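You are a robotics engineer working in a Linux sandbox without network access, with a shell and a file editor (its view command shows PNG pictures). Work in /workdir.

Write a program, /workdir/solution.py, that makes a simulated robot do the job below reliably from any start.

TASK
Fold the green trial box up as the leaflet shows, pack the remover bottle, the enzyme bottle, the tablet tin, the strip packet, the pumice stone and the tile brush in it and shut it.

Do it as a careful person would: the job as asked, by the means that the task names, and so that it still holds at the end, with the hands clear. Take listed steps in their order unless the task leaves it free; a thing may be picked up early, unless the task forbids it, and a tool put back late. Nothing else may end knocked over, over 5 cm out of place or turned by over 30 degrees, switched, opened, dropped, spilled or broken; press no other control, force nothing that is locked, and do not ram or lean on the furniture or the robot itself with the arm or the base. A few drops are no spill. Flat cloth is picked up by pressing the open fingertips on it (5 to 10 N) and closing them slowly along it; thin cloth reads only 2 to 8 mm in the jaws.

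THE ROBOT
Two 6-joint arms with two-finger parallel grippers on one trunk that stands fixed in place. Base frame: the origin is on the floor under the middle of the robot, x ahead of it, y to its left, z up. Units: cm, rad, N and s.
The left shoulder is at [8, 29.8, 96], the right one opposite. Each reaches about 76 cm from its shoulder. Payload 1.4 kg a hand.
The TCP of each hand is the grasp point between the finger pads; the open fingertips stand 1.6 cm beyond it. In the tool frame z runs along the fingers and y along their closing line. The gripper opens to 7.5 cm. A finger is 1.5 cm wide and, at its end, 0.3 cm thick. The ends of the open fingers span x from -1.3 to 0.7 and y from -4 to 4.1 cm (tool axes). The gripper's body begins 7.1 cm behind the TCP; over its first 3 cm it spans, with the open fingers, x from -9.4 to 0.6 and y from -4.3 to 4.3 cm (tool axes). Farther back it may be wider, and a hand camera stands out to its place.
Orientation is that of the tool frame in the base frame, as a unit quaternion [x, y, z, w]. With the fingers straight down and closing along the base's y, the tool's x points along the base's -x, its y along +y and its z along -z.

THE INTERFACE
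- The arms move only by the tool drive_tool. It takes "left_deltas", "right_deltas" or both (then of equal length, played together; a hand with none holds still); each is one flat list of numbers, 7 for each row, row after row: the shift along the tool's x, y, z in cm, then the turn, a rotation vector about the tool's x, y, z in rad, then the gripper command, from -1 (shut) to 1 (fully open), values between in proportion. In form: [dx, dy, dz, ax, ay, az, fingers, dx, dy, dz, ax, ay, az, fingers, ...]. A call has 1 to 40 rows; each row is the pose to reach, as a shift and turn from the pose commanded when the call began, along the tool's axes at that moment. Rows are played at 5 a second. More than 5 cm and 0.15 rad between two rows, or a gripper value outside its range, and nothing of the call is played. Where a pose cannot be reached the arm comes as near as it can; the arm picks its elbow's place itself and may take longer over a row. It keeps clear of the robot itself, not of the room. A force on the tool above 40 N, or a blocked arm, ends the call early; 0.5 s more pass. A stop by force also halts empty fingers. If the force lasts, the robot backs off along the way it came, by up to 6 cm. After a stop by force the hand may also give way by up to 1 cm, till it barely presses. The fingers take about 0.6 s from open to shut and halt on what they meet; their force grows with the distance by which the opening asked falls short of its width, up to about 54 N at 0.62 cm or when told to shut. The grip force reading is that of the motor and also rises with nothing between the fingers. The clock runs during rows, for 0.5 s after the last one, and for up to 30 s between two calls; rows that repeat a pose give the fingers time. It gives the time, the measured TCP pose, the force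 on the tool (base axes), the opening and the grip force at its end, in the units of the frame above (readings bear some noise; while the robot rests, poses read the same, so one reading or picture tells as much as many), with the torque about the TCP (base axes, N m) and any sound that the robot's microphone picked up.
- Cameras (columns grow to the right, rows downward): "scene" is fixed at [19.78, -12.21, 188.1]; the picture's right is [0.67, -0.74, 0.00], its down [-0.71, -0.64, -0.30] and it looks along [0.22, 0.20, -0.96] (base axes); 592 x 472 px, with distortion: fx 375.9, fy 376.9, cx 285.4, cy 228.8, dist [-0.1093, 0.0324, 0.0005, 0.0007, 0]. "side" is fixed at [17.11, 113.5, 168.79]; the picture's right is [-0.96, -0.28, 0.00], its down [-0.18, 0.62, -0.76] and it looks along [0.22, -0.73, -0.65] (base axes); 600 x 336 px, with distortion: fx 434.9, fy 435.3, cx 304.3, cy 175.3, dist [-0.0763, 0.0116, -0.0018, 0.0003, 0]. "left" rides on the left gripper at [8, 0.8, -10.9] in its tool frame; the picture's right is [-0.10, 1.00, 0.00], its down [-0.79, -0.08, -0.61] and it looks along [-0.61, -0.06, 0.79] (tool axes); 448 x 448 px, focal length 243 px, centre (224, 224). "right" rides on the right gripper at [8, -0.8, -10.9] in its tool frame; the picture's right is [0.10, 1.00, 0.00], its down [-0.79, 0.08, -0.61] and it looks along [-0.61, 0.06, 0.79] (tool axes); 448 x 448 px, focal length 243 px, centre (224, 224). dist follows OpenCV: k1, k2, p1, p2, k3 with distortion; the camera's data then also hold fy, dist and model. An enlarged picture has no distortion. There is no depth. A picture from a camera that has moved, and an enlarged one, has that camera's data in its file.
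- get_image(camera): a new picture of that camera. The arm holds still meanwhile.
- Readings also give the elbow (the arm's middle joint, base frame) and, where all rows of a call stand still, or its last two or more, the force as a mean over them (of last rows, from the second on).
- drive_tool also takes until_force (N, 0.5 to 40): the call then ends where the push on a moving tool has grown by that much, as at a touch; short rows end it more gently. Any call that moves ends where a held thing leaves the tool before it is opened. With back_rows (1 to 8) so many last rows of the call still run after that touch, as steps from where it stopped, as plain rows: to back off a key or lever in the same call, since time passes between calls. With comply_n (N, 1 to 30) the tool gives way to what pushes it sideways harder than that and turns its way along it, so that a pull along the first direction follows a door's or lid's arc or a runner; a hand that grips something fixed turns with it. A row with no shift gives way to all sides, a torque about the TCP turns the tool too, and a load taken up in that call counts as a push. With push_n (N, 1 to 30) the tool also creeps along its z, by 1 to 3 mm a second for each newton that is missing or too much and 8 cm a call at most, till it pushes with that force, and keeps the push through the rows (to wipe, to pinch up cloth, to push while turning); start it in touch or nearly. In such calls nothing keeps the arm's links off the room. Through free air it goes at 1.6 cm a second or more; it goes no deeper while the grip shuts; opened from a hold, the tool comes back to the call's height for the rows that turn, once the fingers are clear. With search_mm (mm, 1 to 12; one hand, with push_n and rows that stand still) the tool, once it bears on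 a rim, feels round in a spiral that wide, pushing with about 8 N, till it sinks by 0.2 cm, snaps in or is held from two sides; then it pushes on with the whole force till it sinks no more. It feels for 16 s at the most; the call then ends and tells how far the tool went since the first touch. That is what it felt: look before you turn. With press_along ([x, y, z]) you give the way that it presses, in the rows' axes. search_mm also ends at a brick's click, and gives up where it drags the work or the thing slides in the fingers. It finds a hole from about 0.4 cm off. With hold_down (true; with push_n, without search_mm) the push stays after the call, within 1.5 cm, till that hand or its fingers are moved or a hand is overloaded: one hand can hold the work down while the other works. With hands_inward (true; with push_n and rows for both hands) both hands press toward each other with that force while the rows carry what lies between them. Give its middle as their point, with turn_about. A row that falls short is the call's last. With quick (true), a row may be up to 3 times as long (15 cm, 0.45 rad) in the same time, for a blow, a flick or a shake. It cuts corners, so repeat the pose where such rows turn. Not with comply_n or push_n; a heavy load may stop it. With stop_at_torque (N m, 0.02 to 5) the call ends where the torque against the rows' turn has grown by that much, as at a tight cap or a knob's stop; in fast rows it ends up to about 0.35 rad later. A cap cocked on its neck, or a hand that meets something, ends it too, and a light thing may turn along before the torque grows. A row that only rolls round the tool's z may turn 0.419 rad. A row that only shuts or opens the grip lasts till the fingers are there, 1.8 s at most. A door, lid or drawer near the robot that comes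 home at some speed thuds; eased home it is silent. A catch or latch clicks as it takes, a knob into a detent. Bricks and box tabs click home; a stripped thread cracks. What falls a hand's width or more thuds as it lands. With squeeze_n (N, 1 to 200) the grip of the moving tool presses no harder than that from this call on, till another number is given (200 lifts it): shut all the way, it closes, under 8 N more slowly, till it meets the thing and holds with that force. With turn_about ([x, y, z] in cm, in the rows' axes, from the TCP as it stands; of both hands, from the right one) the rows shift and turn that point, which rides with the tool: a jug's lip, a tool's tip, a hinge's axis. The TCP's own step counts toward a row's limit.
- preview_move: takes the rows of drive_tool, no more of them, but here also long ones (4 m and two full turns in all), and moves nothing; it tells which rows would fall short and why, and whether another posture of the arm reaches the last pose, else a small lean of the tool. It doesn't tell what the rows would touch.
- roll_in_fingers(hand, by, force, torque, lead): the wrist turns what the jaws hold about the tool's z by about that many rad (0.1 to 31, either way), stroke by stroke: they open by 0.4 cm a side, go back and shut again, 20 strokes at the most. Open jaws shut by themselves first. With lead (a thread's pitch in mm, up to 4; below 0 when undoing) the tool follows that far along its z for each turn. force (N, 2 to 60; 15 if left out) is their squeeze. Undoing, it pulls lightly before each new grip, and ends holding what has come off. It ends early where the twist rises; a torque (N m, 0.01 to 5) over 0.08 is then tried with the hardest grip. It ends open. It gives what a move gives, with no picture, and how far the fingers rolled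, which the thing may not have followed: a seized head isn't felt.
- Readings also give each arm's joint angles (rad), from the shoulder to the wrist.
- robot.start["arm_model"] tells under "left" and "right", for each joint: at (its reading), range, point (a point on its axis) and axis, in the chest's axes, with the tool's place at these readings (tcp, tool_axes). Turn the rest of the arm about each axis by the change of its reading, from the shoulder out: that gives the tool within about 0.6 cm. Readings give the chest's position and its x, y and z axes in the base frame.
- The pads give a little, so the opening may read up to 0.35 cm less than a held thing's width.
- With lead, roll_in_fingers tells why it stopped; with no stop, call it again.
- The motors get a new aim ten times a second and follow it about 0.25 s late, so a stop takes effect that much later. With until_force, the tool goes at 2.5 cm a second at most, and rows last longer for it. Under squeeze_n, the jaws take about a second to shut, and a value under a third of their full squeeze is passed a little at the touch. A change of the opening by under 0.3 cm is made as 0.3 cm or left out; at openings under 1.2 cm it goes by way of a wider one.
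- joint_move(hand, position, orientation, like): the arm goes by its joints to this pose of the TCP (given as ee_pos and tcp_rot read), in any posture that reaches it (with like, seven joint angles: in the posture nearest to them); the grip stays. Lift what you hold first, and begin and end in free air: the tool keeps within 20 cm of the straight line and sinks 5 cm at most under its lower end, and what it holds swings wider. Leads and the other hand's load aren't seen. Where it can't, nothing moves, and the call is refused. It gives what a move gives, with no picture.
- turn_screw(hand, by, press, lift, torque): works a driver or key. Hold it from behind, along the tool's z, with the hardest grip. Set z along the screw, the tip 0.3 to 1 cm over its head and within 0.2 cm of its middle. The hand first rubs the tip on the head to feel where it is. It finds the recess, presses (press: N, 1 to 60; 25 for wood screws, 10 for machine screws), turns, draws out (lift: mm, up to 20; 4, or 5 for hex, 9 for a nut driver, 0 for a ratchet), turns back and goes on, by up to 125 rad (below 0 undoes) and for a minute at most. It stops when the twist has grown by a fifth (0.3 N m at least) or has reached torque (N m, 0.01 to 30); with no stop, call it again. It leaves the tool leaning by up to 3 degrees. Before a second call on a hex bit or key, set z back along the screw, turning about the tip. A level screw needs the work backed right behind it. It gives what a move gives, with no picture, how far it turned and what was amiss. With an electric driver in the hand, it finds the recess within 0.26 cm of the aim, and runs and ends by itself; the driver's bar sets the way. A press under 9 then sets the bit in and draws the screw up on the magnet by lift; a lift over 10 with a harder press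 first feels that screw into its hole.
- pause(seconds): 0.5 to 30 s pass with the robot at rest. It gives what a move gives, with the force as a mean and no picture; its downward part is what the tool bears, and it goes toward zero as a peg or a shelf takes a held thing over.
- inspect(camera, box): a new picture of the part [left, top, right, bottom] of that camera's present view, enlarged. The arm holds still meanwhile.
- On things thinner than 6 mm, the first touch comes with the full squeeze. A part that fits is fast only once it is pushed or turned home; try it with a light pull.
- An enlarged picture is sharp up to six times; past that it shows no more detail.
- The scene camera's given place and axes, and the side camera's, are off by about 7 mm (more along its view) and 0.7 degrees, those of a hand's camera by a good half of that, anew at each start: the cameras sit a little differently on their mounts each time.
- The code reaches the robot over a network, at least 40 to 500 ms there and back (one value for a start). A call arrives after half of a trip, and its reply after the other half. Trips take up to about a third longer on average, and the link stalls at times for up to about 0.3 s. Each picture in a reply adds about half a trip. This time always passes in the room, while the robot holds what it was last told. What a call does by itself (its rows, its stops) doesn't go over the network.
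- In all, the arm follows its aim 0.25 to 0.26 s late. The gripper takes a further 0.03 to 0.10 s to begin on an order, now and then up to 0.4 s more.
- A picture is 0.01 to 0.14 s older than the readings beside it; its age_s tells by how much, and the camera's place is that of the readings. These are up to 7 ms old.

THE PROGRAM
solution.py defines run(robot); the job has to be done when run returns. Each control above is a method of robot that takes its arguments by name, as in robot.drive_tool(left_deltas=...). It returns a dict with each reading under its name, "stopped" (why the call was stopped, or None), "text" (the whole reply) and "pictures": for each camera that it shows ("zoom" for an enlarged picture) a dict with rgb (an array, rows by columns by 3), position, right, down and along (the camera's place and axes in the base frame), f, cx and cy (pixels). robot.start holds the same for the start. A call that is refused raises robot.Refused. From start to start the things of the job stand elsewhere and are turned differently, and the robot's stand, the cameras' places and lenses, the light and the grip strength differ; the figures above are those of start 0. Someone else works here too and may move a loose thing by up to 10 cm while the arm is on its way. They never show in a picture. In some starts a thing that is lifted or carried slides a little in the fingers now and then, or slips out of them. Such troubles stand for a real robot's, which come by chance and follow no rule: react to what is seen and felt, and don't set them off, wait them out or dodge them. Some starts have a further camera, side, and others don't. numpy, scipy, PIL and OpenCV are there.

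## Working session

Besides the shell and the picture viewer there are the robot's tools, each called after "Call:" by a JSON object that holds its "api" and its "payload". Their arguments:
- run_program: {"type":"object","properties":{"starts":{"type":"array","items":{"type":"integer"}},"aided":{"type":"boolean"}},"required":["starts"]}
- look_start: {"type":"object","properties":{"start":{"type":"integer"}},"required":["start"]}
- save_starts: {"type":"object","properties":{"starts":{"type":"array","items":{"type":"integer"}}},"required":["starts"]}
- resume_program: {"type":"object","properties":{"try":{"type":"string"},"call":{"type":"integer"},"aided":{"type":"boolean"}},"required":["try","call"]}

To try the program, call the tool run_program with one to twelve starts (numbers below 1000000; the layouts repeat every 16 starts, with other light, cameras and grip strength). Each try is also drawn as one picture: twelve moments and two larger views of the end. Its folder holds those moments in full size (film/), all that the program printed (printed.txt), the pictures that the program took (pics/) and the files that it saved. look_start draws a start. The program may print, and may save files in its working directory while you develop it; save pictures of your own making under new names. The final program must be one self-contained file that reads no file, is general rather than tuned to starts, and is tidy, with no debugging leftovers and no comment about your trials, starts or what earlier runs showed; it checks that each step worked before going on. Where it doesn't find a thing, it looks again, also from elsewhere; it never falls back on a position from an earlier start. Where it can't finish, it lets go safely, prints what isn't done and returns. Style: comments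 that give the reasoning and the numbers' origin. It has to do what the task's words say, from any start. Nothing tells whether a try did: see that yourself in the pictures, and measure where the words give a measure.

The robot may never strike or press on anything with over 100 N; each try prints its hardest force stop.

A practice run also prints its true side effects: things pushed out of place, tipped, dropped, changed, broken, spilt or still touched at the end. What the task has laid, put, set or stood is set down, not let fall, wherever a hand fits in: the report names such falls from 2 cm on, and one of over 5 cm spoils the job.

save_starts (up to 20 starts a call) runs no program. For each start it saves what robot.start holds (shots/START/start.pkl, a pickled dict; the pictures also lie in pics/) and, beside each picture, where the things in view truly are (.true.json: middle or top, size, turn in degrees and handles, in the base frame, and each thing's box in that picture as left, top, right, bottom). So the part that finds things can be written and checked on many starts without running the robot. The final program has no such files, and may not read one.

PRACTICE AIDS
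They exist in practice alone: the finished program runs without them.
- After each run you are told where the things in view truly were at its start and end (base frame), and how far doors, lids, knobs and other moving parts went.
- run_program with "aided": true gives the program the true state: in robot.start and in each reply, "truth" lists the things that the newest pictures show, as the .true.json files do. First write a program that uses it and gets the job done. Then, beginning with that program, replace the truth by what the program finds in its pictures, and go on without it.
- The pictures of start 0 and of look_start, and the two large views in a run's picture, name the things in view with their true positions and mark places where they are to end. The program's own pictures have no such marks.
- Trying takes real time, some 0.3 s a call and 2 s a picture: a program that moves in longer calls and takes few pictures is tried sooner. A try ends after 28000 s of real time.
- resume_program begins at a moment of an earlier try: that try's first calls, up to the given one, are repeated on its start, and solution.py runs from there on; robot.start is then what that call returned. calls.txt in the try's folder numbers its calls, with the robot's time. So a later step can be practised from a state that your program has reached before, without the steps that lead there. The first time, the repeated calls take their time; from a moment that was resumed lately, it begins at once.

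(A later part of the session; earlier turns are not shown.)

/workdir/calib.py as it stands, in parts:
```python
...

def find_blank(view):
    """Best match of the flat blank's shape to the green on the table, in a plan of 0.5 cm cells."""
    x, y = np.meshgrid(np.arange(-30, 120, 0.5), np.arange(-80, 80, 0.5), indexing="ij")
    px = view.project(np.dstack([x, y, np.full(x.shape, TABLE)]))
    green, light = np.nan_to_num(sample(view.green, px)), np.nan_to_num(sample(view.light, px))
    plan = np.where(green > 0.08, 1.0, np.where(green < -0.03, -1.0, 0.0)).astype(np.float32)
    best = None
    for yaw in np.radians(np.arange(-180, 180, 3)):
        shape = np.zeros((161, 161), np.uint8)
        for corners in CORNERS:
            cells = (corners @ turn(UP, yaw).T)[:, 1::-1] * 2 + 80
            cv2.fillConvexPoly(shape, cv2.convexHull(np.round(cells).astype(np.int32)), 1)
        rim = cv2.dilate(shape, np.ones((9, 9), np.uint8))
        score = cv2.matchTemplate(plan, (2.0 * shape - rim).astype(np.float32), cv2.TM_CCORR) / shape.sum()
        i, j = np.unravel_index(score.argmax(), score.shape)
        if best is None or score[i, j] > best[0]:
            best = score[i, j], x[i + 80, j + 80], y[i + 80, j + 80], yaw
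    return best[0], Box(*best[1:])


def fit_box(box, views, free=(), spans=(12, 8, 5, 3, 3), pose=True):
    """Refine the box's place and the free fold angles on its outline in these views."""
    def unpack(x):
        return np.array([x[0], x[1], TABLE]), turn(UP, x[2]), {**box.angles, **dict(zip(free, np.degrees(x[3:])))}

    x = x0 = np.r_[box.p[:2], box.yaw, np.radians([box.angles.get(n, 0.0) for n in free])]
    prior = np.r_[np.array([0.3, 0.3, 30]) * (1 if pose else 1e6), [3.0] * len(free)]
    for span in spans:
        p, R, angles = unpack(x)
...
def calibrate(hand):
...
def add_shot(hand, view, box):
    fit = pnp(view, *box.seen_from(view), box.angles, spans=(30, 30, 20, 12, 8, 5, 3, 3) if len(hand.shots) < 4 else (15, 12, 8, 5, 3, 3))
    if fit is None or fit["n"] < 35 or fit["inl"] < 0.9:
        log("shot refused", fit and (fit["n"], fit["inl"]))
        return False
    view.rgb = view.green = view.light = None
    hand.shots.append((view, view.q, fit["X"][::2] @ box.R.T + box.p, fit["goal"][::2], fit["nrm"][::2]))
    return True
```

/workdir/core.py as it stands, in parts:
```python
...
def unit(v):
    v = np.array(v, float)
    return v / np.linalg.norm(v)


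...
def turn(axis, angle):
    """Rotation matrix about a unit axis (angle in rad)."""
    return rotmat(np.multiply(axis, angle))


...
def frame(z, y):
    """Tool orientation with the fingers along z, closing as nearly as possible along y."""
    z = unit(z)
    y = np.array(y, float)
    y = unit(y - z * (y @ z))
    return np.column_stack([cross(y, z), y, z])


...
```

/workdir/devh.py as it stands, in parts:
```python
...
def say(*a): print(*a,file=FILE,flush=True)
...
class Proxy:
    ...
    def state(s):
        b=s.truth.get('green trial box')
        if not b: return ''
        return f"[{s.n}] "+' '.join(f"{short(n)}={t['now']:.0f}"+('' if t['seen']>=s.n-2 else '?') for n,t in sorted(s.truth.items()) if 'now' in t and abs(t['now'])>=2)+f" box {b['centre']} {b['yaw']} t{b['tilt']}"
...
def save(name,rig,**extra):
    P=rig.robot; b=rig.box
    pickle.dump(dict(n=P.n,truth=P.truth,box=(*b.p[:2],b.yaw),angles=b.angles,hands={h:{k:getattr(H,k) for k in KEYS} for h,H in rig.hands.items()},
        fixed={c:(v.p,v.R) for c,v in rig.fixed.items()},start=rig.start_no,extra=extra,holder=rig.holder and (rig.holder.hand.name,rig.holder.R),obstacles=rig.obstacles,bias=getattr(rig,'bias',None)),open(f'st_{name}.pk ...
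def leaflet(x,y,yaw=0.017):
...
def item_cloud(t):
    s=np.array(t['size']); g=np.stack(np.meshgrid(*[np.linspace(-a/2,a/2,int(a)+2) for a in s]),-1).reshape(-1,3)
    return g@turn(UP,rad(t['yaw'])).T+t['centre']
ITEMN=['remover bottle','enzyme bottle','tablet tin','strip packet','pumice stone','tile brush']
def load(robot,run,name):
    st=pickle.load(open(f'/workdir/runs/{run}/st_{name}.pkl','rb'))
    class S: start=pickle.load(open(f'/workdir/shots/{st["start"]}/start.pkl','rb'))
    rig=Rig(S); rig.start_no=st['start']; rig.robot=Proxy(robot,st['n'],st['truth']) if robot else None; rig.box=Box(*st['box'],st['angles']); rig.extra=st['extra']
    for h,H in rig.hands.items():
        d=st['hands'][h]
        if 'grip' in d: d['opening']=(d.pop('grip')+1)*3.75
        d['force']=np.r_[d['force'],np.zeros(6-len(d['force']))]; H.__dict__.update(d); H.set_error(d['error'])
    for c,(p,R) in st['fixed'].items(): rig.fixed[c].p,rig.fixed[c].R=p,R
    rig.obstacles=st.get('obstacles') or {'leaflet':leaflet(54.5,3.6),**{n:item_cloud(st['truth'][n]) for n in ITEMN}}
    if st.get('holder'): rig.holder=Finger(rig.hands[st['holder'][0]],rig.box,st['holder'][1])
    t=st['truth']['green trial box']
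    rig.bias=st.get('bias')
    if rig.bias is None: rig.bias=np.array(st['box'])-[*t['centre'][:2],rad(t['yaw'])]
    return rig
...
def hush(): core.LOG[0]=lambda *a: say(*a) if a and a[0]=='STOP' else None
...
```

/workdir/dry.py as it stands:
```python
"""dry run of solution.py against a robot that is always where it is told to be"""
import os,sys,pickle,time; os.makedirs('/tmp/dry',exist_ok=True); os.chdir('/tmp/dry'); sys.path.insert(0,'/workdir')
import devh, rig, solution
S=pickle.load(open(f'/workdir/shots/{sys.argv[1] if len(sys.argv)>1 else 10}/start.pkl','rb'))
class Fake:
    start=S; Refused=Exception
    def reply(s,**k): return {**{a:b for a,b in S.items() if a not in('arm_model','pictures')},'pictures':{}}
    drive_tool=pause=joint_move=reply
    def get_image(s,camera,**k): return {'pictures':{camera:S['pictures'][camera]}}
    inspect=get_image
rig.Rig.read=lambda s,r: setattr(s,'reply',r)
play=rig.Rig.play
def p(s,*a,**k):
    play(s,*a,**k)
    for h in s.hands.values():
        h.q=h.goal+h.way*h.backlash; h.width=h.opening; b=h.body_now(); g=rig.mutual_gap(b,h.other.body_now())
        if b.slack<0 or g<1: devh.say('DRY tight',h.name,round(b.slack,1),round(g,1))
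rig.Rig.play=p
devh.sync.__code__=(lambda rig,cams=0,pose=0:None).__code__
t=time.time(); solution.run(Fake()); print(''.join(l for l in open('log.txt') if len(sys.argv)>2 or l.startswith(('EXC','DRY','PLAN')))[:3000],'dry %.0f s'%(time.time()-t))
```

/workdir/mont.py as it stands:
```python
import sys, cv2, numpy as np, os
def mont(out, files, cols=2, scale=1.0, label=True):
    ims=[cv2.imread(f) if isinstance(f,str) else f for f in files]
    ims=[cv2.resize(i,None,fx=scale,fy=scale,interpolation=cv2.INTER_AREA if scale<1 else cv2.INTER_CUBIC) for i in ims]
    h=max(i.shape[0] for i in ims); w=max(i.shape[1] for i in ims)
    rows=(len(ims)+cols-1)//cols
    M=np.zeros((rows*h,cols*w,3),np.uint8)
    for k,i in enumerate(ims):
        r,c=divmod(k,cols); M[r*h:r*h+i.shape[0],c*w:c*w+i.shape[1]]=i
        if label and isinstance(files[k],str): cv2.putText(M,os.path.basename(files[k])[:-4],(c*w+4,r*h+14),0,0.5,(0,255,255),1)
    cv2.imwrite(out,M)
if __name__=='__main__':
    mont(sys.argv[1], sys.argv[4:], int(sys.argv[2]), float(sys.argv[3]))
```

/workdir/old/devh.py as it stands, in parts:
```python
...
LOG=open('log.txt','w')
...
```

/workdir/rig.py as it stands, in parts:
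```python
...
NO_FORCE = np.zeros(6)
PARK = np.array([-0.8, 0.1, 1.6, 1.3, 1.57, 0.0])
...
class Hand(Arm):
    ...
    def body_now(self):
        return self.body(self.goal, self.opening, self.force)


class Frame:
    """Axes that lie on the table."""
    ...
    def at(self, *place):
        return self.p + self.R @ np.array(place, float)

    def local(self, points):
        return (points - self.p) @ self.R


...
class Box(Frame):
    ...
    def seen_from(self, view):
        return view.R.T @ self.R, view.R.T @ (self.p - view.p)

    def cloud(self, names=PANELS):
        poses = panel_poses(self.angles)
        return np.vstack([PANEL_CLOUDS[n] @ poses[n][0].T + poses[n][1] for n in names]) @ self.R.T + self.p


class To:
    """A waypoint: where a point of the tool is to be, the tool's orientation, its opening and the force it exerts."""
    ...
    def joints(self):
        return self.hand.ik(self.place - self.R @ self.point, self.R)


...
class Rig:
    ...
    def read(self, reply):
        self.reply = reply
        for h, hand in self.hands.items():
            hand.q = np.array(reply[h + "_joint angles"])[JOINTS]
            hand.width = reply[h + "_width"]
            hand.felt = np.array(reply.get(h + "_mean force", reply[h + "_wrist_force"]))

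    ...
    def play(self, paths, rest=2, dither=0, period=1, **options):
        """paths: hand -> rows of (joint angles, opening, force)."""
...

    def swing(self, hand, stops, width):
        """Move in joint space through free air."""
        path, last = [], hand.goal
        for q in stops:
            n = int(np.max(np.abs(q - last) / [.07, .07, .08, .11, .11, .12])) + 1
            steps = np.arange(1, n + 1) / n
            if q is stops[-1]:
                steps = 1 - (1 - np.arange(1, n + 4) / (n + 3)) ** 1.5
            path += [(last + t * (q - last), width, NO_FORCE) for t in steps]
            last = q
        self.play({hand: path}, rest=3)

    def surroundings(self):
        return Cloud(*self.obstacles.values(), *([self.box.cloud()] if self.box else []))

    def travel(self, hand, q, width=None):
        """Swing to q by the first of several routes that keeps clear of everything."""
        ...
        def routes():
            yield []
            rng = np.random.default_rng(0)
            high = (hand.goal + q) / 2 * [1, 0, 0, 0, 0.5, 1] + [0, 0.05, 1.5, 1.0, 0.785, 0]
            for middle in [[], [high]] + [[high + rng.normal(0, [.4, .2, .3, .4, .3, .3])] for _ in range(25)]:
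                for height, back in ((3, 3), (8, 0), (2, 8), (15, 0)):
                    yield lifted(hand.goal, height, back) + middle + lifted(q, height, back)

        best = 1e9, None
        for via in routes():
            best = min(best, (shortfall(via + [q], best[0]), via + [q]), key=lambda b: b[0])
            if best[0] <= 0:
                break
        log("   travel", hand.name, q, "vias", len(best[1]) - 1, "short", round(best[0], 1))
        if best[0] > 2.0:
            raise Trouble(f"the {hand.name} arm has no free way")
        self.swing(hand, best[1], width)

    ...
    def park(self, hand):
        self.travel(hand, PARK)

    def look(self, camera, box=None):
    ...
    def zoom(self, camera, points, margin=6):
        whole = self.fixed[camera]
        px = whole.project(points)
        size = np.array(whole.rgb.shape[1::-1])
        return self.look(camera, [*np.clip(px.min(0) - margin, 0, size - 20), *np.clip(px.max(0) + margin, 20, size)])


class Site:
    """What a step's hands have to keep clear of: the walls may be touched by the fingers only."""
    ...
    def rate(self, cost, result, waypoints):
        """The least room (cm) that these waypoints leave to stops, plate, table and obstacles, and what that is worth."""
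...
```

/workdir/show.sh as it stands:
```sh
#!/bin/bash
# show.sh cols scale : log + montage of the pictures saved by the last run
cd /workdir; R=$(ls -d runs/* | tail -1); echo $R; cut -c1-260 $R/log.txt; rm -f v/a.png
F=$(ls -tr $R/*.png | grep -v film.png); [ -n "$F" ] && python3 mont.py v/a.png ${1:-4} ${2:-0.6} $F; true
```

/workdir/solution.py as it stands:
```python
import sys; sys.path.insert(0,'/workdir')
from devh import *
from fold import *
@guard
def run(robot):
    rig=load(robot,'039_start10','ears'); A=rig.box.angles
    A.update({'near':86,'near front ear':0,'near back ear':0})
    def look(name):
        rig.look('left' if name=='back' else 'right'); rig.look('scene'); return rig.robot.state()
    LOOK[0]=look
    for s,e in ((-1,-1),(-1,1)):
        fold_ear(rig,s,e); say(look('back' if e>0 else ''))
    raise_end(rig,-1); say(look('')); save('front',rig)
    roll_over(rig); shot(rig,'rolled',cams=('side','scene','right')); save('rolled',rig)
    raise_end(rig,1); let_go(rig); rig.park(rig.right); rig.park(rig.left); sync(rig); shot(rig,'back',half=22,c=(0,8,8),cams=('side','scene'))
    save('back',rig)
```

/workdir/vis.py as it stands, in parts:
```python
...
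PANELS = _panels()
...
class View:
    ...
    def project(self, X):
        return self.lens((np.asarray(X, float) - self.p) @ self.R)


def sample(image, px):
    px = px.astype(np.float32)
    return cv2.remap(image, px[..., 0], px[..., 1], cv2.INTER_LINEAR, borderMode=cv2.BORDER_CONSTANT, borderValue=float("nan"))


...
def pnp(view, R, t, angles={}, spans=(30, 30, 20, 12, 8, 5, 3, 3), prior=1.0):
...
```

```bash
cd /workdir; ./show.sh 3 0.8 | sed 's/box \[[^]]*\].*//; s/fBE=[0-9?]* fFE=[0-9?]* //' | grep -v travel
```

```text
runs/042_start10
began 09:05:02
ear near front ear [0. 1. 0.] [ 0.  0. -1.]
  at [-0.56 -0.04  0.02] [ 2.    0.24 -0.44]
[136] far=71? near=79? nFE=84 
PLAN left 20 -2.6 1.5
  hold right [ -4. -14.   0.] [-0.53 -0.09 -0.21] [ 0.12  0.25 13.7 ]
ear near back ear [ 0.    0.87 -0.5 ] [ 0.   -0.5  -0.87]
  at [-0.52  0.27 -0.12] [-0.72  1.48  0.79]
[144] far=71? near=80? nBE=82 nFE=84 
PLAN right 18 -4.6 0.5
  hold left [0. 4. 0.] [-0.51  0.28 -0.15] [-0.49  4.31 20.57]
end front [-2.5  -9.15 -0.  ] [-1.  0. -0.] [ 0.    0.31 -0.95]
  down [-0.25 -0.61  0.  ] level -0.19
  pried [153] far=71? near=80 nBE=82 nFE=84 
    sweep 52 more 0.0 [ 0.05  0.26 -0.33] [-0.3 -0.6 -0.7] [-0.01 -0.02]
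    sweep 70 more -2.0 [ 0.02  0.03 -0.08] [-0.8 -0.7 -0.5] [0.02 0.01]
    sweep 89 more -2.0 [-0.    0.   -0.06] [-1.3  0.1 -0.3] [0.01 0.01]
    sweep 100 more -2.0 [-0.22 -0.01 -0.05] [-1.8 -1.   0.2] [-0.01  0.01]
  up [160] far=71 front=2 inner=12? near=80 nBE=82 nFE=84 top=3? 
[164] far=71 front=2? near=80 nBE=82 nFE=84 top=3 
CHECKPOINT front 164
PLAN right 6 -4.4 0.6
  hold left [0. 4. 0.] [-0.82  0.66 -0.37] [-1.89  2.38 22.14]
  roll [-0.08  0.16 -0.11] 3.06 [ 0.4  -0.09  0.89] [171] far=71 front=2 near=80 nBE=82 nFE=84? top=3 
  roll [-0.12  1.33  0.73] 3.06 [-0.29 -0.13 -0.85] [174] far=71? front=2 near=80 nBE=82 nFE=84 top=3 
  roll [-0.1   1.17  0.48] 3.06 [-0.52 -0.11 -0.84] [177] far=71? front=2 near=80 nBE=82 nFE=84 top=3 
  roll [-0.03  1.1   0.45] 3.06 [-1.48 -0.46 -0.33] [180] far=71? front=2 near=80 nBE=82 nFE=84 top=3 
  roll [-0.25  1.32 -0.14] 4.96 [-1.9  -0.99 -0.17] [183] far=71? front=2 near=80 nBE=82 nFE=84 top=3 
  roll [-0.28  0.48 -0.93] 6.05 [-2.2  -1.11 -0.21] [186] far=71? front=2 near=80 nBE=82 nFE=84 top=3 
  roll [-0.37 -0.49 -1.42] 6.05 [-2.28 -1.36  0.3 ] [189] far=71? front=2 near=80? nBE=82 nFE=84 top=3 
  roll [-0.56 -1.04 -1.59] 5.74 [0.31 0.35 0.72] [192] far=71? front=2 near=80? nBE=82 nFE=84 top=3 
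  roll [-0.34 -0.3  -1.18] 4.24 [0.31 0.2  0.43] [195] far=71? front=2 near=80? nBE=82 nFE=84 top=3 
  roll [-0.5  -0.14 -1.05] 2.43 [-0.14  0.15  0.4 ] [198] far=71? front=2 near=80? nBE=82 nFE=84 top=3 
  roll [-0.14 -0.03 -0.55] 0.0 [ 1.98  1.17 -0.36] [201] far=71? front=2 near=80? nBE=82 nFE=84 top=3 
rolled [205] far=71? front=2 near=80 nBE=82 nFE=84 top=3 
CHECKPOINT rolled 205
PLAN left 17 -4.9 0.8
  hold right [ 0. -4.  0.] [-0.58  0.12 -0.3 ] [-0.34 -3.87 19.23]
end back [2.5  9.15 0.  ] [-1.  0. -0.] [ 0.   -0.31 -0.95]
  down [-0.3   0.96  0.  ] level -0.08
  pried [215] far=71 front=2 near=80 nBE=82? nFE=84 top=3 
    sweep 44 more 0.0 [0.12 0.14 0.14] [ 0.4  1.5 -2. ] [ 0.01 -0.02]
    sweep 61 more -0.8 [ 0.1  -0.13 -0.23] [-2.   1.5 -1.1] [0.02 0.  ]
    sweep 78 more -1.4 [ 0.05 -0.06 -0.27] [-2.1  1.9 -2.6] [0.01 0.  ]
    sweep 94 more -2.0 [-0.09  0.02 -0.31] [-2.5  1.2 -1. ] [0.03 0.01]
   # 221 ['the right forearm leant on something, up to 5 N:']
    sweep 99 more -2.0 [ 0.08  0.02 -0.13] [-1.8  1.2 -1. ] [0.02 0.01]
  up [223] far=71 flap=3? front=3 lid=54? near=80 nBE=82 nFE=84 top=3 
back [231] far=71? front=3? lid=26 near=80? nBE=82? nFE=84? top=3? 
CHECKPOINT back 231
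took 565 s calls,real,robot: {'drive_tool': [56.0, 482.0, 178.0], 't': 548.0, 'get_image': [38.0, 51.0, 0.0], 'pause': [2.0, 22.0, 10.0], 'inspect': [4.0, 6.0, 0.0]}
```

View /workdir/v/a.png

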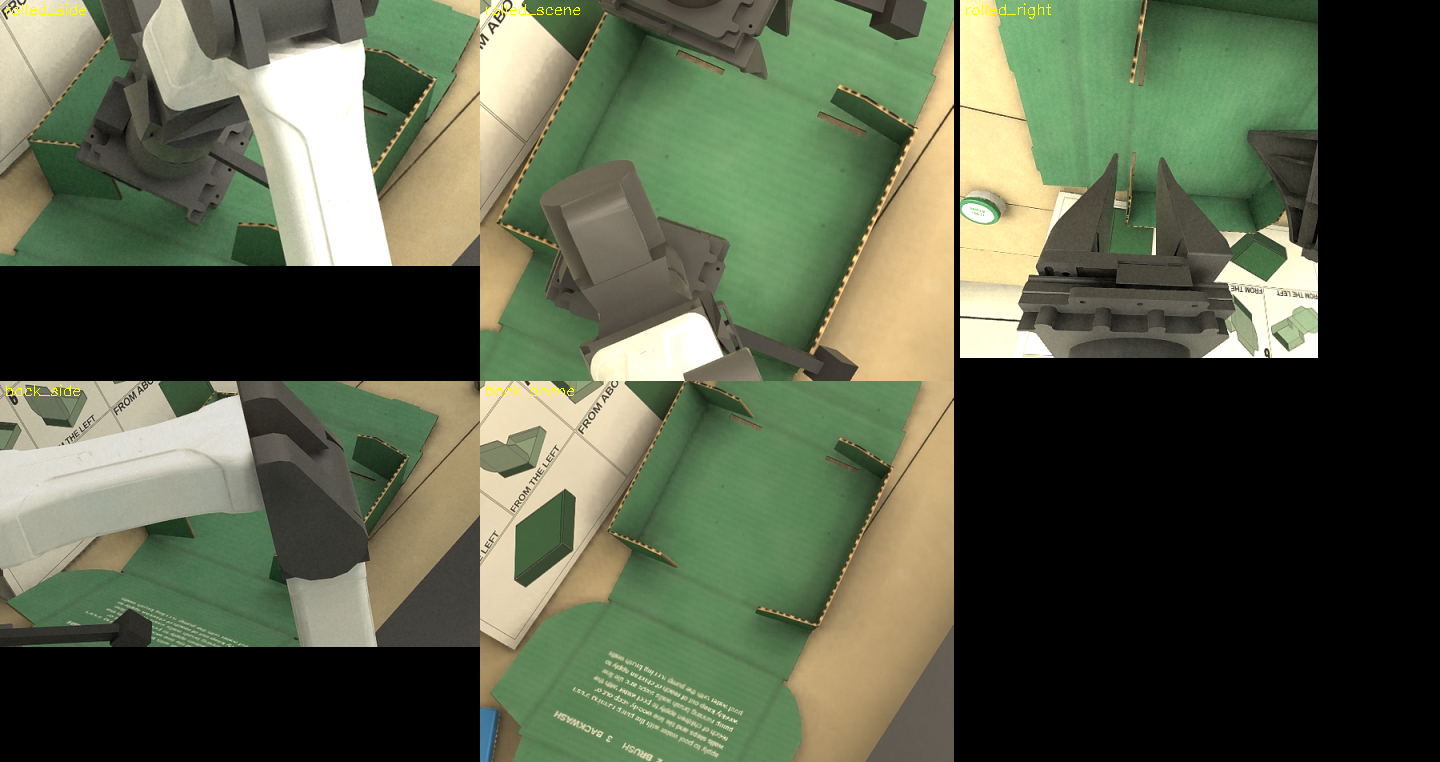

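```bash
cd /workdir
grep -n "def survey" -A48 old/rig.py | head -90; cat runs/009_start10/solution.py | head -40; cat runs/009_start10/log.txt 2>/dev/null | head -20; cat tr.py top.py
```

```text
297:def survey(rig, hand, box, count=12):
298-    rng = np.random.default_rng(1)
299-    options = []
300-    for _ in range(400):
301-        p = box.at(rng.uniform(-14, 14), rng.uniform(-15, 15) + 6 * hand.side, rng.uniform(8, 18))
302-        a = rng.uniform(0, 2 * np.pi)
303-        R = frame([rng.uniform(-.4, .7), rng.uniform(-.7, .7), -1], [np.cos(a), np.sin(a), 0])
304-        eye, sight = p + R @ [8, 0, -10.9], R @ unit([-.3, 0, .95])
305-        if sight[2] > -0.5 or np.linalg.norm(eye + sight * (TABLE - eye[2]) / sight[2] - box.at(0, 5)) > 16:
306-            continue
307-        q, miss = hand.reach(p, R)
308-        if miss < 0.05 and clear_of_room(hand, q, box, 5):
309-            options.append(q)
310-        if len(options) == 50:
311-            break
312-    chosen = [min(options, key=lambda q: np.abs(q - [0.6, 0.4, 1.8, 0.8, 1.57, 0]).sum())]
313-    while len(chosen) < count:
314-        chosen.append(max(options, key=lambda q: min(np.linalg.norm((q - c) * [2, 2, 2, 1.5, 2, 0.7]) for c in chosen)))
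315-    while chosen:
316-        q = chosen.pop(int(np.argmin([np.abs(c - hand.goal).max() for c in chosen])))
317-        if not all(clear_of_room(hand, hand.goal + t * (q - hand.goal), box, 4) for t in (.2, .4, .6, .8)):
318-            rig.swing({hand: (hand.goal + q) / 2 * [1, 0, 0, 0, 1, 1] + [0, .15, 1.7, 1.1, 0, 0]})
319-        rig.swing({hand: q})
320-        log("q err", ((hand.q - hand.way * hand.backlash - q) * 1000).round())
321-        if add_shot(hand, rig.look(hand.name), box):
322-            rms = calibrate(hand)
323-    log(hand.name, "calibrated", len(hand.shots), round(rms, 2), hand.error)
324-    rig.swing({hand: np.r_[hand.goal[0], PARK[1:]]})
325-    rig.swing({hand: PARK})
326-
327-
328-def tip_corners(width, finger=None):
329-    return np.array([(x, s * (width / 2 + t), 1.3) for x in (-0.85, 0.65) for t in (0, 0.3)
330-                     for s in ((1, -1) if finger is None else (finger,))])
331-
332-
333-def lowest(R, width, finger=None):
334-    """The fingertip's corner that is nearest the table, in the tool frame."""
335-    C = tip_corners(width, finger)
336-    return C[np.argmin(C @ R[2])]
337-
338-
339-def travel(rig, hand, p, R, width=None):
340-    q, miss = hand.reach(p, R)
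341-    log("travel", hand.name, q, round(miss, 2))
342-    if miss > 0.3:
343-        raise Trouble(f"the {hand.name} arm can't reach {np.round(p, 1)}")
344-    rig.swing({hand: q}, width)
import sys; sys.path.insert(0,'/workdir')
from devh import *
def run(robot):
    rig=Rig(Proxy(robot))
    rig.swing({h:PARK for h in rig.hands.values()})
    v=rig.look('scene'); sc,box=find_blank(v); log(sc,box.p,np.degrees(box.yaw))
    log(fit_box(box,[v]),box.p,np.degrees(box.yaw))
    for cam in rig.fixed:
        v=rig.zoom(cam,box.corners(),10)
        if cam=='scene': log(fit_box(box,[v]),box.p,np.degrees(box.yaw))
        f=pnp(v,*box.seen_from(v)); F=rig.fixed[cam]; R=box.R@f['R'].T; p=box.p-R@f['t']; log(cam,f['n'],f['rms'],p-F.p,np.degrees(rotvec(R@F.R.T))); F.R,F.p=R,p
    for h in rig.hands.values(): survey(rig,h,box)
    log(rig.robot.state())
    save('cal',rig,box)
1.156485489818823 [36. -3. 74.] -3.0000000000000004
{'n': 224, 'good': 209, 'sd': array([0.03, 0.03, 0.  ])} [36.07 -3.04 74.  ] -3.341792666542683
{'n': 222, 'good': 101, 'sd': array([0.02, 0.02, 0.  ])} [35.87 -2.92 74.  ] -3.356592514425849
scene 223 0.298500801778782 [ 2.53 -0.06 -1.2 ] [ 0.05  1.24 -0.01]
side 132 0.2849742680572902 [ 1.53  0.06 -0.83] [-0.49  0.02  0.03]
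q err [ -1. -19.   1.   6.   3.  -3.]
q err [ 5.  4.  3. -3. -2.  3.]
q err [4. 0. 0. 3. 3. 0.]
q err [ 4. -4. -4.  5.  7.  1.]
q err [ 4. 20. -3.  1.  6.  4.]
q err [ -0. -12.  15. -12.  -6.  -2.]
q err [-9. 17.  3. -5.  4. -2.]
q err [ 6.  7. -2.  3. -1.  4.]
q err [  2. -11.   2.  -3.  -3.  -3.]
q err [-4.  3.  0. -0.  1. -1.]
q err [-1.  3. -1. -0. -6.  1.]
q err [-2. -6.  3. -6. -5. -5.]
left calibrated 12 0.74 [ 0.01  0.02  0.01  0.03  0.01  0.03 -0.   -0.02 -0.    1.85  0.4  -0.34  0.79 -0.33 -0.64 -0.   -0.   -0.  ]
q err [ 3.  6. -6.  3.  4.  2.]
shot refused (np.int64(156), np.float64(0.8974358974358975))
import json,glob
def truth(s):
    T={}
    for f in sorted(glob.glob(f'shots/{s}/pics/*.true.json')):
        for t in json.load(open(f))['things']:
            T.setdefault(t['name'],t)
    return T
if __name__=='__main__':
  for s in range(16):
    T=truth(s)
    print(s, end=' ')
    for n in ['green trial box','remover bottle','enzyme bottle','tablet tin','strip packet','pumice stone','tile brush']:
        t=T.get(n)
        print(n[:5], t and (t['centre'][:2], t['yaw']), end=' ')
    print(T['green trial box']['size'], T['green trial box']['centre'][2])
  names=set()
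  for s in range(16):
    for n,t in truth(s).items(): names.add((n,tuple(t.get('size',()))))
  for n in sorted(names): print(n)
import pickle,cv2,numpy as np
def project(P,X):
    d=np.array(X,float)-P['position']; z=d@P['along']; x=d@P['right']/z; y=d@P['down']/z
    if 'dist' in P:
        k1,k2,p1,p2,k3=P['dist']; r=x*x+y*y; f=1+k1*r+k2*r*r+k3*r**3
        x,y=x*f+2*p1*x*y+p2*(r+2*x*x),y*f+p1*(r+2*y*y)+2*p2*x*y
    return np.stack([P['cx']+P['f']*x,P['cy']+P.get('fy',P['f'])*y],-1)
if __name__=='__main__':
  ims=[];k=2.6
  for s in range(16):
    P=pickle.load(open(f'shots/{s}/start.pkl','rb'))['pictures']['scene']
    Y,X=np.meshgrid(np.arange(75,-75,-1/k),np.arange(100,0,-1/k))
    px=project(P,np.dstack([X,Y,np.full(X.shape,74.)])).astype('f')
    w=cv2.remap(P['rgb'],px[...,0],px[...,1],cv2.INTER_LINEAR)[:,:,::-1].copy()
    for x in (20,40,60): cv2.line(w,(0,int((100-x)*k)),(1000,int((100-x)*k)),(0,255,255),1)
    cv2.putText(w,str(s),(5,20),0,0.7,(0,0,255),2); ims.append(w)
  from mont import mont; mont('v/a.png',ims,4)
```

```bash
cd /workdir && python3 top.py && python3 -c "
import cv2; print(cv2.imread('v/a.png').shape)"
```

```text
(1040, 1564, 3)
```

View /workdir/v/a.png

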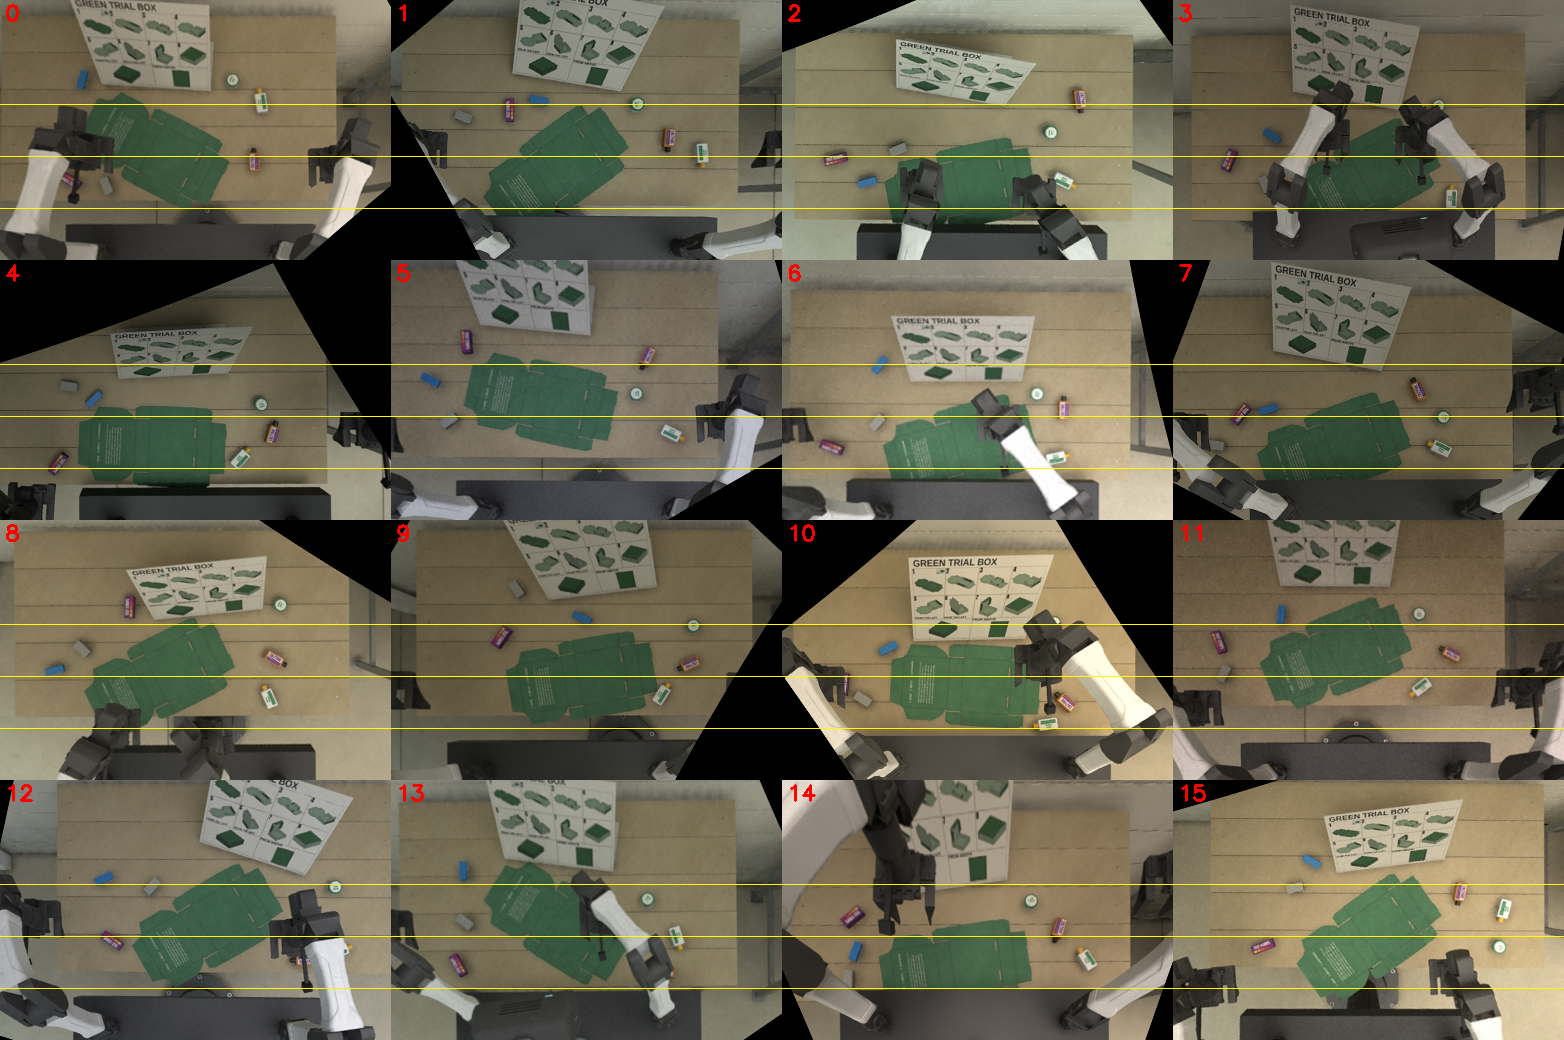

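```bash
cd /workdir && python3 - <<'E'
s=open('calib.py').read()
a=s.index('def find_blank'); b=s.index('def fit_box')
s=s[:a]+'''PLAN = np.dstack([*np.meshgrid(np.arange(-30, 120, 0.5), np.arange(-80, 80, 0.5), indexing="ij"), np.full((300, 320), TABLE)])


def match(plan, parts, yaws):
    """Best place (score, x, y, yaw) of a pattern, given as (weight, polygon in cm), in a plan of the table."""
    found = []
    for yaw in np.radians(yaws):
        pattern = np.zeros((161, 161), np.float32)
        for weight, polygon in parts:
            cells = (np.array(polygon)[:, :2] @ turn(UP, yaw)[:2, :2].T)[:, ::-1] * 2 + 80
            cv2.fillPoly(pattern, [np.round(cells).astype(np.int32)], weight)
        score = cv2.matchTemplate(plan.astype(np.float32), pattern, cv2.TM_CCORR) / np.abs(pattern).sum()
        i, j = np.unravel_index(score.argmax(), score.shape)
        found.append((score[i, j], *PLAN[i + 80, j + 80, :2], yaw))
    return max(found)


def oblong(u0, u1, v0, v1):
    return [(u0, v0), (u1, v0), (u1, v1), (u0, v1)]


def find_blank(view):
    green = np.nan_to_num(sample(view.green, view.project(PLAN)))
    parts = [(-1, oblong(-17.5, 17.5, -22.5, 38.5))] + [(1, panel[3]) for panel in PANELS.values()]
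    score, *place = match(1.0 * (green > 0.08) - (green < -0.03), parts, range(-180, 180, 3))
    return score, Box(*place)


def find_room(view, box):
    """The leaflet, as a cloud of points, and the table's near edge."""
    colours = sample(cv2.GaussianBlur(view.rgb.astype(np.float32), (0, 0), 0.8), view.project(PLAN))
    r, g, b = np.moveaxis(np.nan_to_num(colours) + 1, -1, 0)
    u, v = np.moveaxis(box.local(PLAN), -1, 0)[:2]
    beside = (np.abs(u) < 12) & (np.abs(v - 8) > 30) & (np.abs(v - 8) < 42) & (g < r) & (b < 0.9 * r)
    red, green, blue = (np.median(c[beside]) for c in (r, g, b))
    pale, light = (b / r) / (blue / red), g / green
    wood = (np.abs(pale - 1) < 0.09) & (np.abs(g / r / (green / red) - 1) < 0.06) & (light > 0.6)
    paper = (pale > 1.12) & (light > 0.75) & (g < 1.15 * r * green / red + 0.05 * r)
    parts = [(-1, oblong(-3, 4, -27, 27)), (0, oblong(0, 4, -23, 23)), (1, oblong(0.5, 4, -20, 20))]
    score, *place = match((1.0 * paper - wood) * (PLAN[..., 0] > 42) * (PLAN[..., 0] < 85), parts, range(-30, 31, 2))
    across, along = (a.ravel() for a in np.meshgrid(np.arange(-22, 23.0), np.arange(0, 32.0)))
    foot = Frame(*place)
    leaflet = np.column_stack([along * np.sin(rad(32)), across, along * np.cos(rad(32))]) @ foot.R.T + foot.p
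    share = wood[:, np.abs(PLAN[0, :, 1]) < 55].mean(1)
    x = PLAN[:, 0, 0]
    steps = [share[i + 1:i + 7].mean() - share[i - 6:i].mean() if 8 < x[i] < 36 else -1 for i in range(len(x))]
    return score, leaflet, x[np.argmax(steps)]


'''+s[b:]
s=s.rstrip()+'''


def survey(rig, hand, count=12):
    box, rng, options = rig.box, np.random.default_rng(1), []
    site = Site([*rig.obstacles.values(), box.cloud()], other=hand.other.body_now())
    for _ in range(1500):
        p = box.at(rng.uniform(-14, 14), rng.uniform(-15, 15) + 6 * hand.side, rng.uniform(9, 18))
        a = rng.uniform(0, 2 * np.pi)
        R = frame([rng.uniform(-.4, .7), rng.uniform(-.7, .7), -1], [np.cos(a), np.sin(a), 0])
        eye, sight = p + R @ [8, 0, -10.9], R @ unit([-.3, 0, .95])
        if sight[2] < -0.5 and np.linalg.norm(eye + sight * (TABLE - eye[2]) / sight[2] - box.at(0, 5, 0)) < 16:
            pose = To(hand, p, R, np.zeros(3), 7.5, np.zeros(3), 1)
            if site.rate(0, pose, [pose]).margin > 3:
                options.append(pose.joints())
        if len(options) == 50:
            break
    chosen = [min(options, key=lambda q: np.abs(q - [0.6, 0.4, 1.8, 0.8, 1.57, 0]).sum())]
    while len(chosen) < count:
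        chosen.append(max(options, key=lambda q: min(np.linalg.norm((q - c) * [2, 2, 2, 1.5, 2, 0.7]) for c in chosen)))
    rms = None
    while chosen:
        rig.travel(hand, chosen.pop(int(np.argmin([np.abs(c - hand.goal).max() for c in chosen]))), 7.5)
        if add_shot(hand, rig.look(hand.name), box):
            rms = calibrate(hand)
    log("CAL", hand.name, len(hand.shots), round(rms, 2), hand.error)
    rig.park(hand)


def place_camera(view, zoomed, box):
    fit = pnp(zoomed, *box.seen_from(zoomed))
    if fit and fit["n"] > 60:
        R = box.R @ fit["R"].T
        log("camera", fit["n"], round(fit["rms"], 2), box.p - R @ fit["t"] - view.p)
        view.R, view.p = R, box.p - R @ fit["t"]


def get_bearings(rig):
    rig.swing({hand: [np.r_[hand.goal[0], PARK[1:]], PARK] for hand in rig.hands.values()}, 7.5)
    view = rig.look("scene")
    score, box = find_blank(view)
    fit_box(box, [view])
    fit_box(box, [rig.zoom("scene", box.cloud(), 10)], spans=(20, 12, 8, 5, 3))
    rig.box = box
    for camera, whole in rig.fixed.items():
        place_camera(whole, rig.zoom(camera, box.cloud(), 10), box)
    view.p, view.R = rig.fixed["scene"].p, rig.fixed["scene"].R
    found, rig.obstacles["leaflet"], rig.edge = find_room(view, box)
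    log("blank", round(score, 2), box.p, np.degrees(box.yaw).round(1), "leaflet", round(found, 2), rig.obstacles["leaflet"][22], "edge", rig.edge)
'''
s=s.replace("fit[\"inl\"] < 0.9","fit[\"inl\"] < 0.85")
open('calib.py','w').write(s)
s=open('rig.py').read()
a=s.index('    def swing'); b=s.index('    def surroundings')
s=s[:a]+'''    def swing(self, routes, width):
        """Move in joint space through free air; routes: hand -> joint angles to pass through."""
        paths = {}
        for hand, stops in routes.items():
            path, last = paths.setdefault(hand, []), hand.goal
            for q in stops:
                n = int(np.max(np.abs(q - last) / [.09, .09, .1, .13, .13, .135])) + 1
                steps = np.arange(1, n + 1) / n
                if q is stops[-1]:
                    steps = 1 - (1 - np.arange(1, n + 4) / (n + 3)) ** 1.5
                path += [(last + t * (q - last), width, NO_FORCE) for t in steps]
                last = q
        self.play(paths, rest=2)

'''+s[b:]
s=s.replace("self.swing(hand, best[1], width)","self.swing({hand: best[1]}, width)")
open('rig.py','w').write(s)
E
cat > /tmp/t.py <<'E'
import sys,os,pickle; sys.path.insert(0,'/workdir')
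from calib import *
from mont import mont
ims=[]
for s in range(16):
    v=View(pickle.load(open(f'shots/{s}/start.pkl','rb'))['pictures']['scene'])
    sc,box=find_blank(v); f,L,e=find_room(v,box); print(s,round(sc,2),box.p[:2],round(np.degrees(box.yaw)),'leaf',round(f,2),L[22,:2].round(1),'edge',e)
    im=v.rgb[:,:,::-1].copy()
    for p in v.project(np.vstack([L[:45],L[-45:],L[::45],L[44::45],[(e,y,74) for y in range(-60,60,3)]])): cv2.circle(im,tuple(p.round().astype(int)),2,(0,0,255),-1)
    ims.append(cv2.resize(im,(380,290)))
mont('v/a.png',ims,4)
E
python3 /tmp/t.py
```

```text
0 0.81 [39.  9.] -27 leaf 0.86 [66. 14.] edge 22.5
1 0.74 [39.5  5.5] 36 leaf 0.88 [68.   8.5] edge 21.0
2 0.5 [30. -1.] 12 leaf 0.87 [63.  10.5] edge 15.5
3 0.59 [35. -6.] 27 leaf 0.58 [61.  9.] edge 19.0
4 0.82 [28.5  9. ] -3 leaf 0.88 [55.5  8.5] edge 14.0
5 0.91 [44.5 10. ] -12 leaf 0.9 [73.  20.5] edge 23.5
6 0.61 [31. -1.] 15 leaf 0.88 [53.5  5.5] edge 16.0
7 0.8 [30.5  6. ] 18 leaf 0.89 [61.  16.5] edge 15.5
8 0.78 [43.5  7. ] 27 leaf 0.79 [64. -4.] edge 25.0
9 0.86 [40.5 -6. ] 9 leaf 0.89 [72.  -7.5] edge 25.0
10 0.85 [36. -3.] -3 leaf 0.6 [54.   4.5] edge 17.0
11 0.91 [51.   5.5] 21 leaf 0.89 [74.5 12. ] edge 28.0
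12 0.83 [ 47.5 -11. ] 30 leaf 0.89 [ 69. -23.] edge 25.5
13 0.7 [41.  5.] -33 leaf 0.79 [67.5 12. ] edge 20.0
14 0.72 [30.   0.5] 9 leaf 0.66 [58.5  7. ] edge 19.5
15 0.88 [44. -6.] 36 leaf 0.21 [68. -5.] edge 12.0
```

View /workdir/v/a.png

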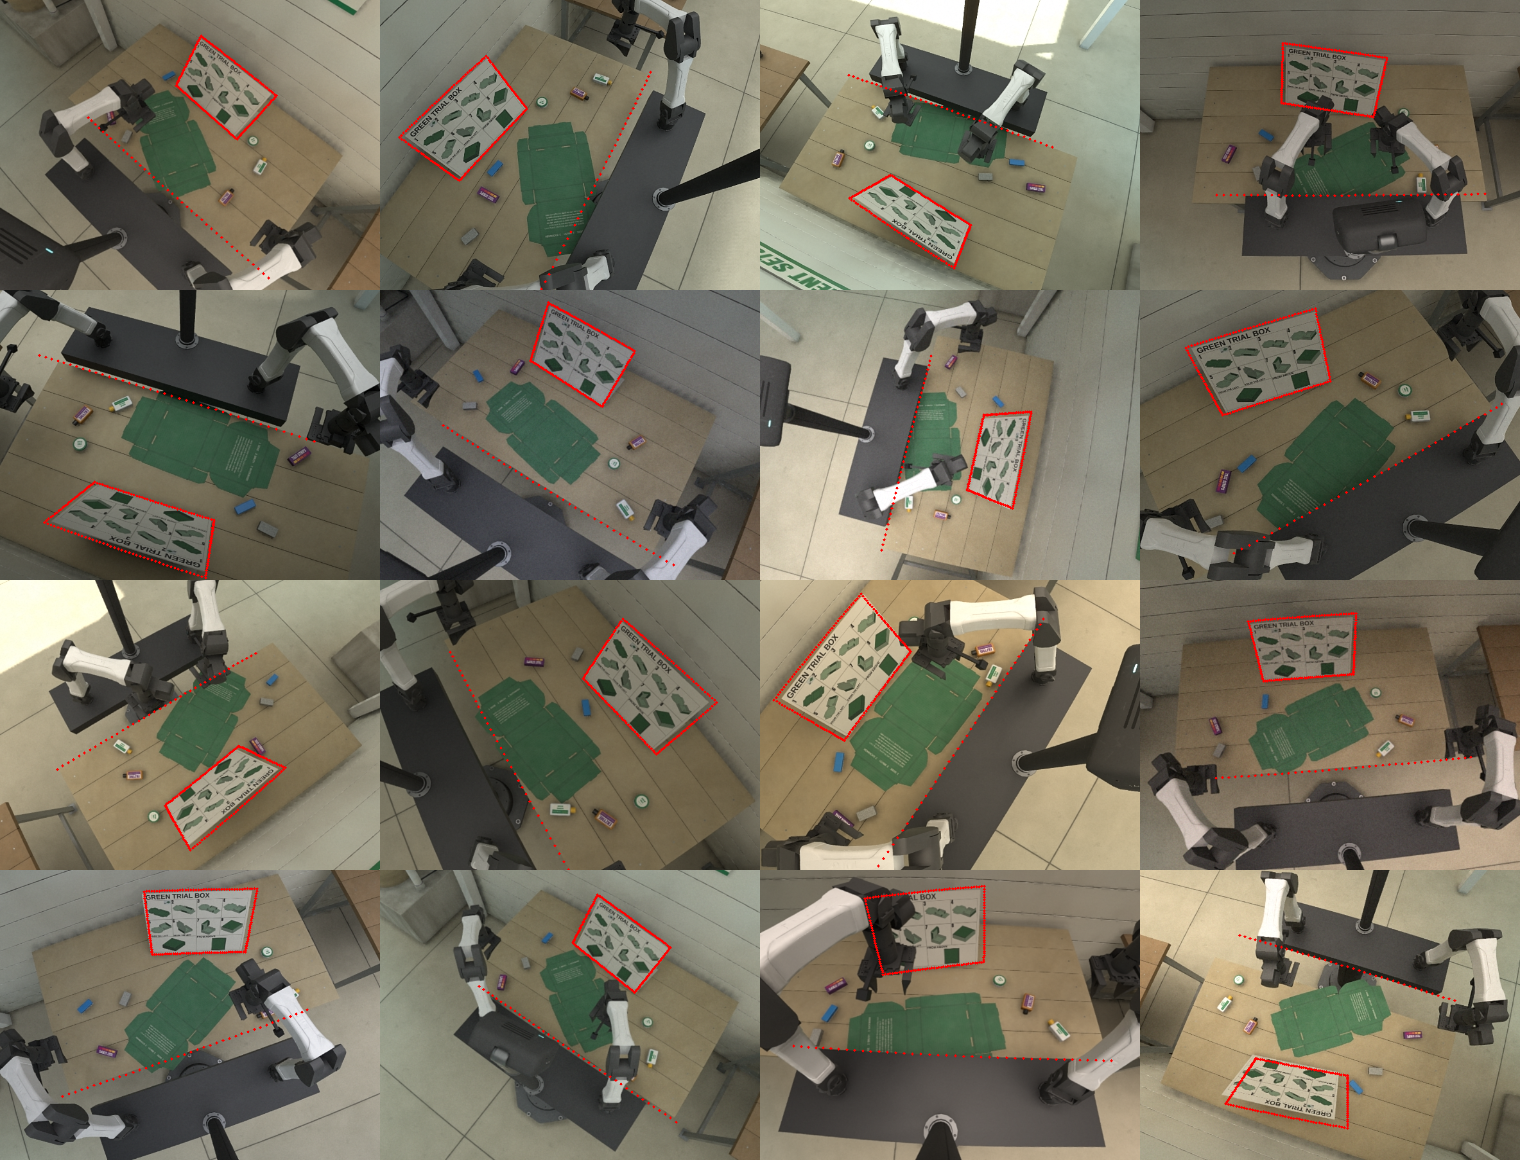

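```bash
cd /workdir && python3 - <<'E'
s=open('calib.py').read()
s=s.replace('''    u, v = np.moveaxis(box.local(PLAN), -1, 0)[:2]
    beside = (np.abs(u) < 12) & (np.abs(v - 8) > 30) & (np.abs(v - 8) < 42) & (g < r) & (b < 0.9 * r)
''','''    beside = (np.abs(PLAN[..., 0] - box.p[0] - 6) < 9) & (np.abs(PLAN[..., 1]) < 55) & (g < r) & (b < 0.9 * r)
''')
open('calib.py','w').write(s)
s=open('devh.py').read()
s=s.replace("obstacles=rig.obstacles,","obstacles=rig.obstacles,edge=getattr(rig,'edge',17),")
s=s.replace("rig.extra=st['extra']","rig.extra=st['extra']; rig.edge=st.get('edge',17)")
s+='''def which(robot):
    import glob
    for s in range(16):
        S=pickle.load(open(f'/workdir/shots/{s}/start.pkl','rb'))
        if np.allclose(S['left_joint angles'],robot.start['left_joint angles'],atol=.01): return s
def begin(robot):
    rig=Rig(Proxy(robot)); rig.start_no=which(robot); return rig
'''
open('devh.py','w').write(s)
E
python3 /tmp/t.py | awk '{printf "%s | ", $0} NR%2==0 {print ""}'
cat > solution.py <<'E'
import sys; sys.path.insert(0,'/workdir')
from devh import *
from fold import *
@guard
def run(robot):
    rig=begin(robot); hush(); core.LOG[0]=lambda *a: say(*a) if not a[0].startswith('   ') else None
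    get_bearings(rig)
    T=rig.robot.truth
    if T: rig.obstacles.update({n:item_cloud(T[n]) for n in ITEMN if n in T}); say([n for n in ITEMN if n not in T],rig.robot.state())
    for h in rig.hands.values(): survey(rig,h)
    save('cal',rig)
E
sed -i 's/rig.Rig.play=p/rig.Rig.play=p\nimport calib; calib.add_shot.__code__=(lambda hand,view,box:True).__code__; calib.calibrate.__code__=(lambda hand:0.0).__code__/' dry.py
for s in 0 3 6 12; do python3 dry.py $s; done
```

```text
0 0.81 [39.  9.] -27 leaf 0.86 [66. 14.] edge 22.5 | 1 0.74 [39.5  5.5] 36 leaf 0.88 [68.   8.5] edge 21.0 | 
2 0.5 [30. -1.] 12 leaf 0.87 [63.  10.5] edge 15.5 | 3 0.59 [35. -6.] 27 leaf 0.58 [61.  9.] edge 19.0 | 
4 0.82 [28.5  9. ] -3 leaf 0.88 [55.5  8.5] edge 14.0 | 5 0.91 [44.5 10. ] -12 leaf 0.89 [73.  20.5] edge 23.5 | 
6 0.61 [31. -1.] 15 leaf 0.87 [53.5  5.5] edge 16.0 | 7 0.8 [30.5  6. ] 18 leaf 0.89 [61.  16.5] edge 15.5 | 
8 0.78 [43.5  7. ] 27 leaf 0.78 [64. -4.] edge 25.0 | 9 0.86 [40.5 -6. ] 9 leaf 0.89 [72.  -7.5] edge 25.0 | 
10 0.85 [36. -3.] -3 leaf 0.59 [54.   4.5] edge 17.0 | 11 0.91 [51.   5.5] 21 leaf 0.9 [74. 12.] edge 28.5 | 
12 0.83 [ 47.5 -11. ] 30 leaf 0.89 [ 69. -23.] edge 26.0 | 13 0.7 [41.  5.] -33 leaf 0.79 [67.5 12. ] edge 20.0 | 
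14 0.72 [30.   0.5] 9 leaf 0.67 [58.5  6.5] edge 19.5 | 15 0.88 [44. -6.] 36 leaf 0.86 [ 67.5 -10.5] edge 28.0 | 
 dry 1 s
 dry 1 s
 dry 2 s
 dry 2 s
```

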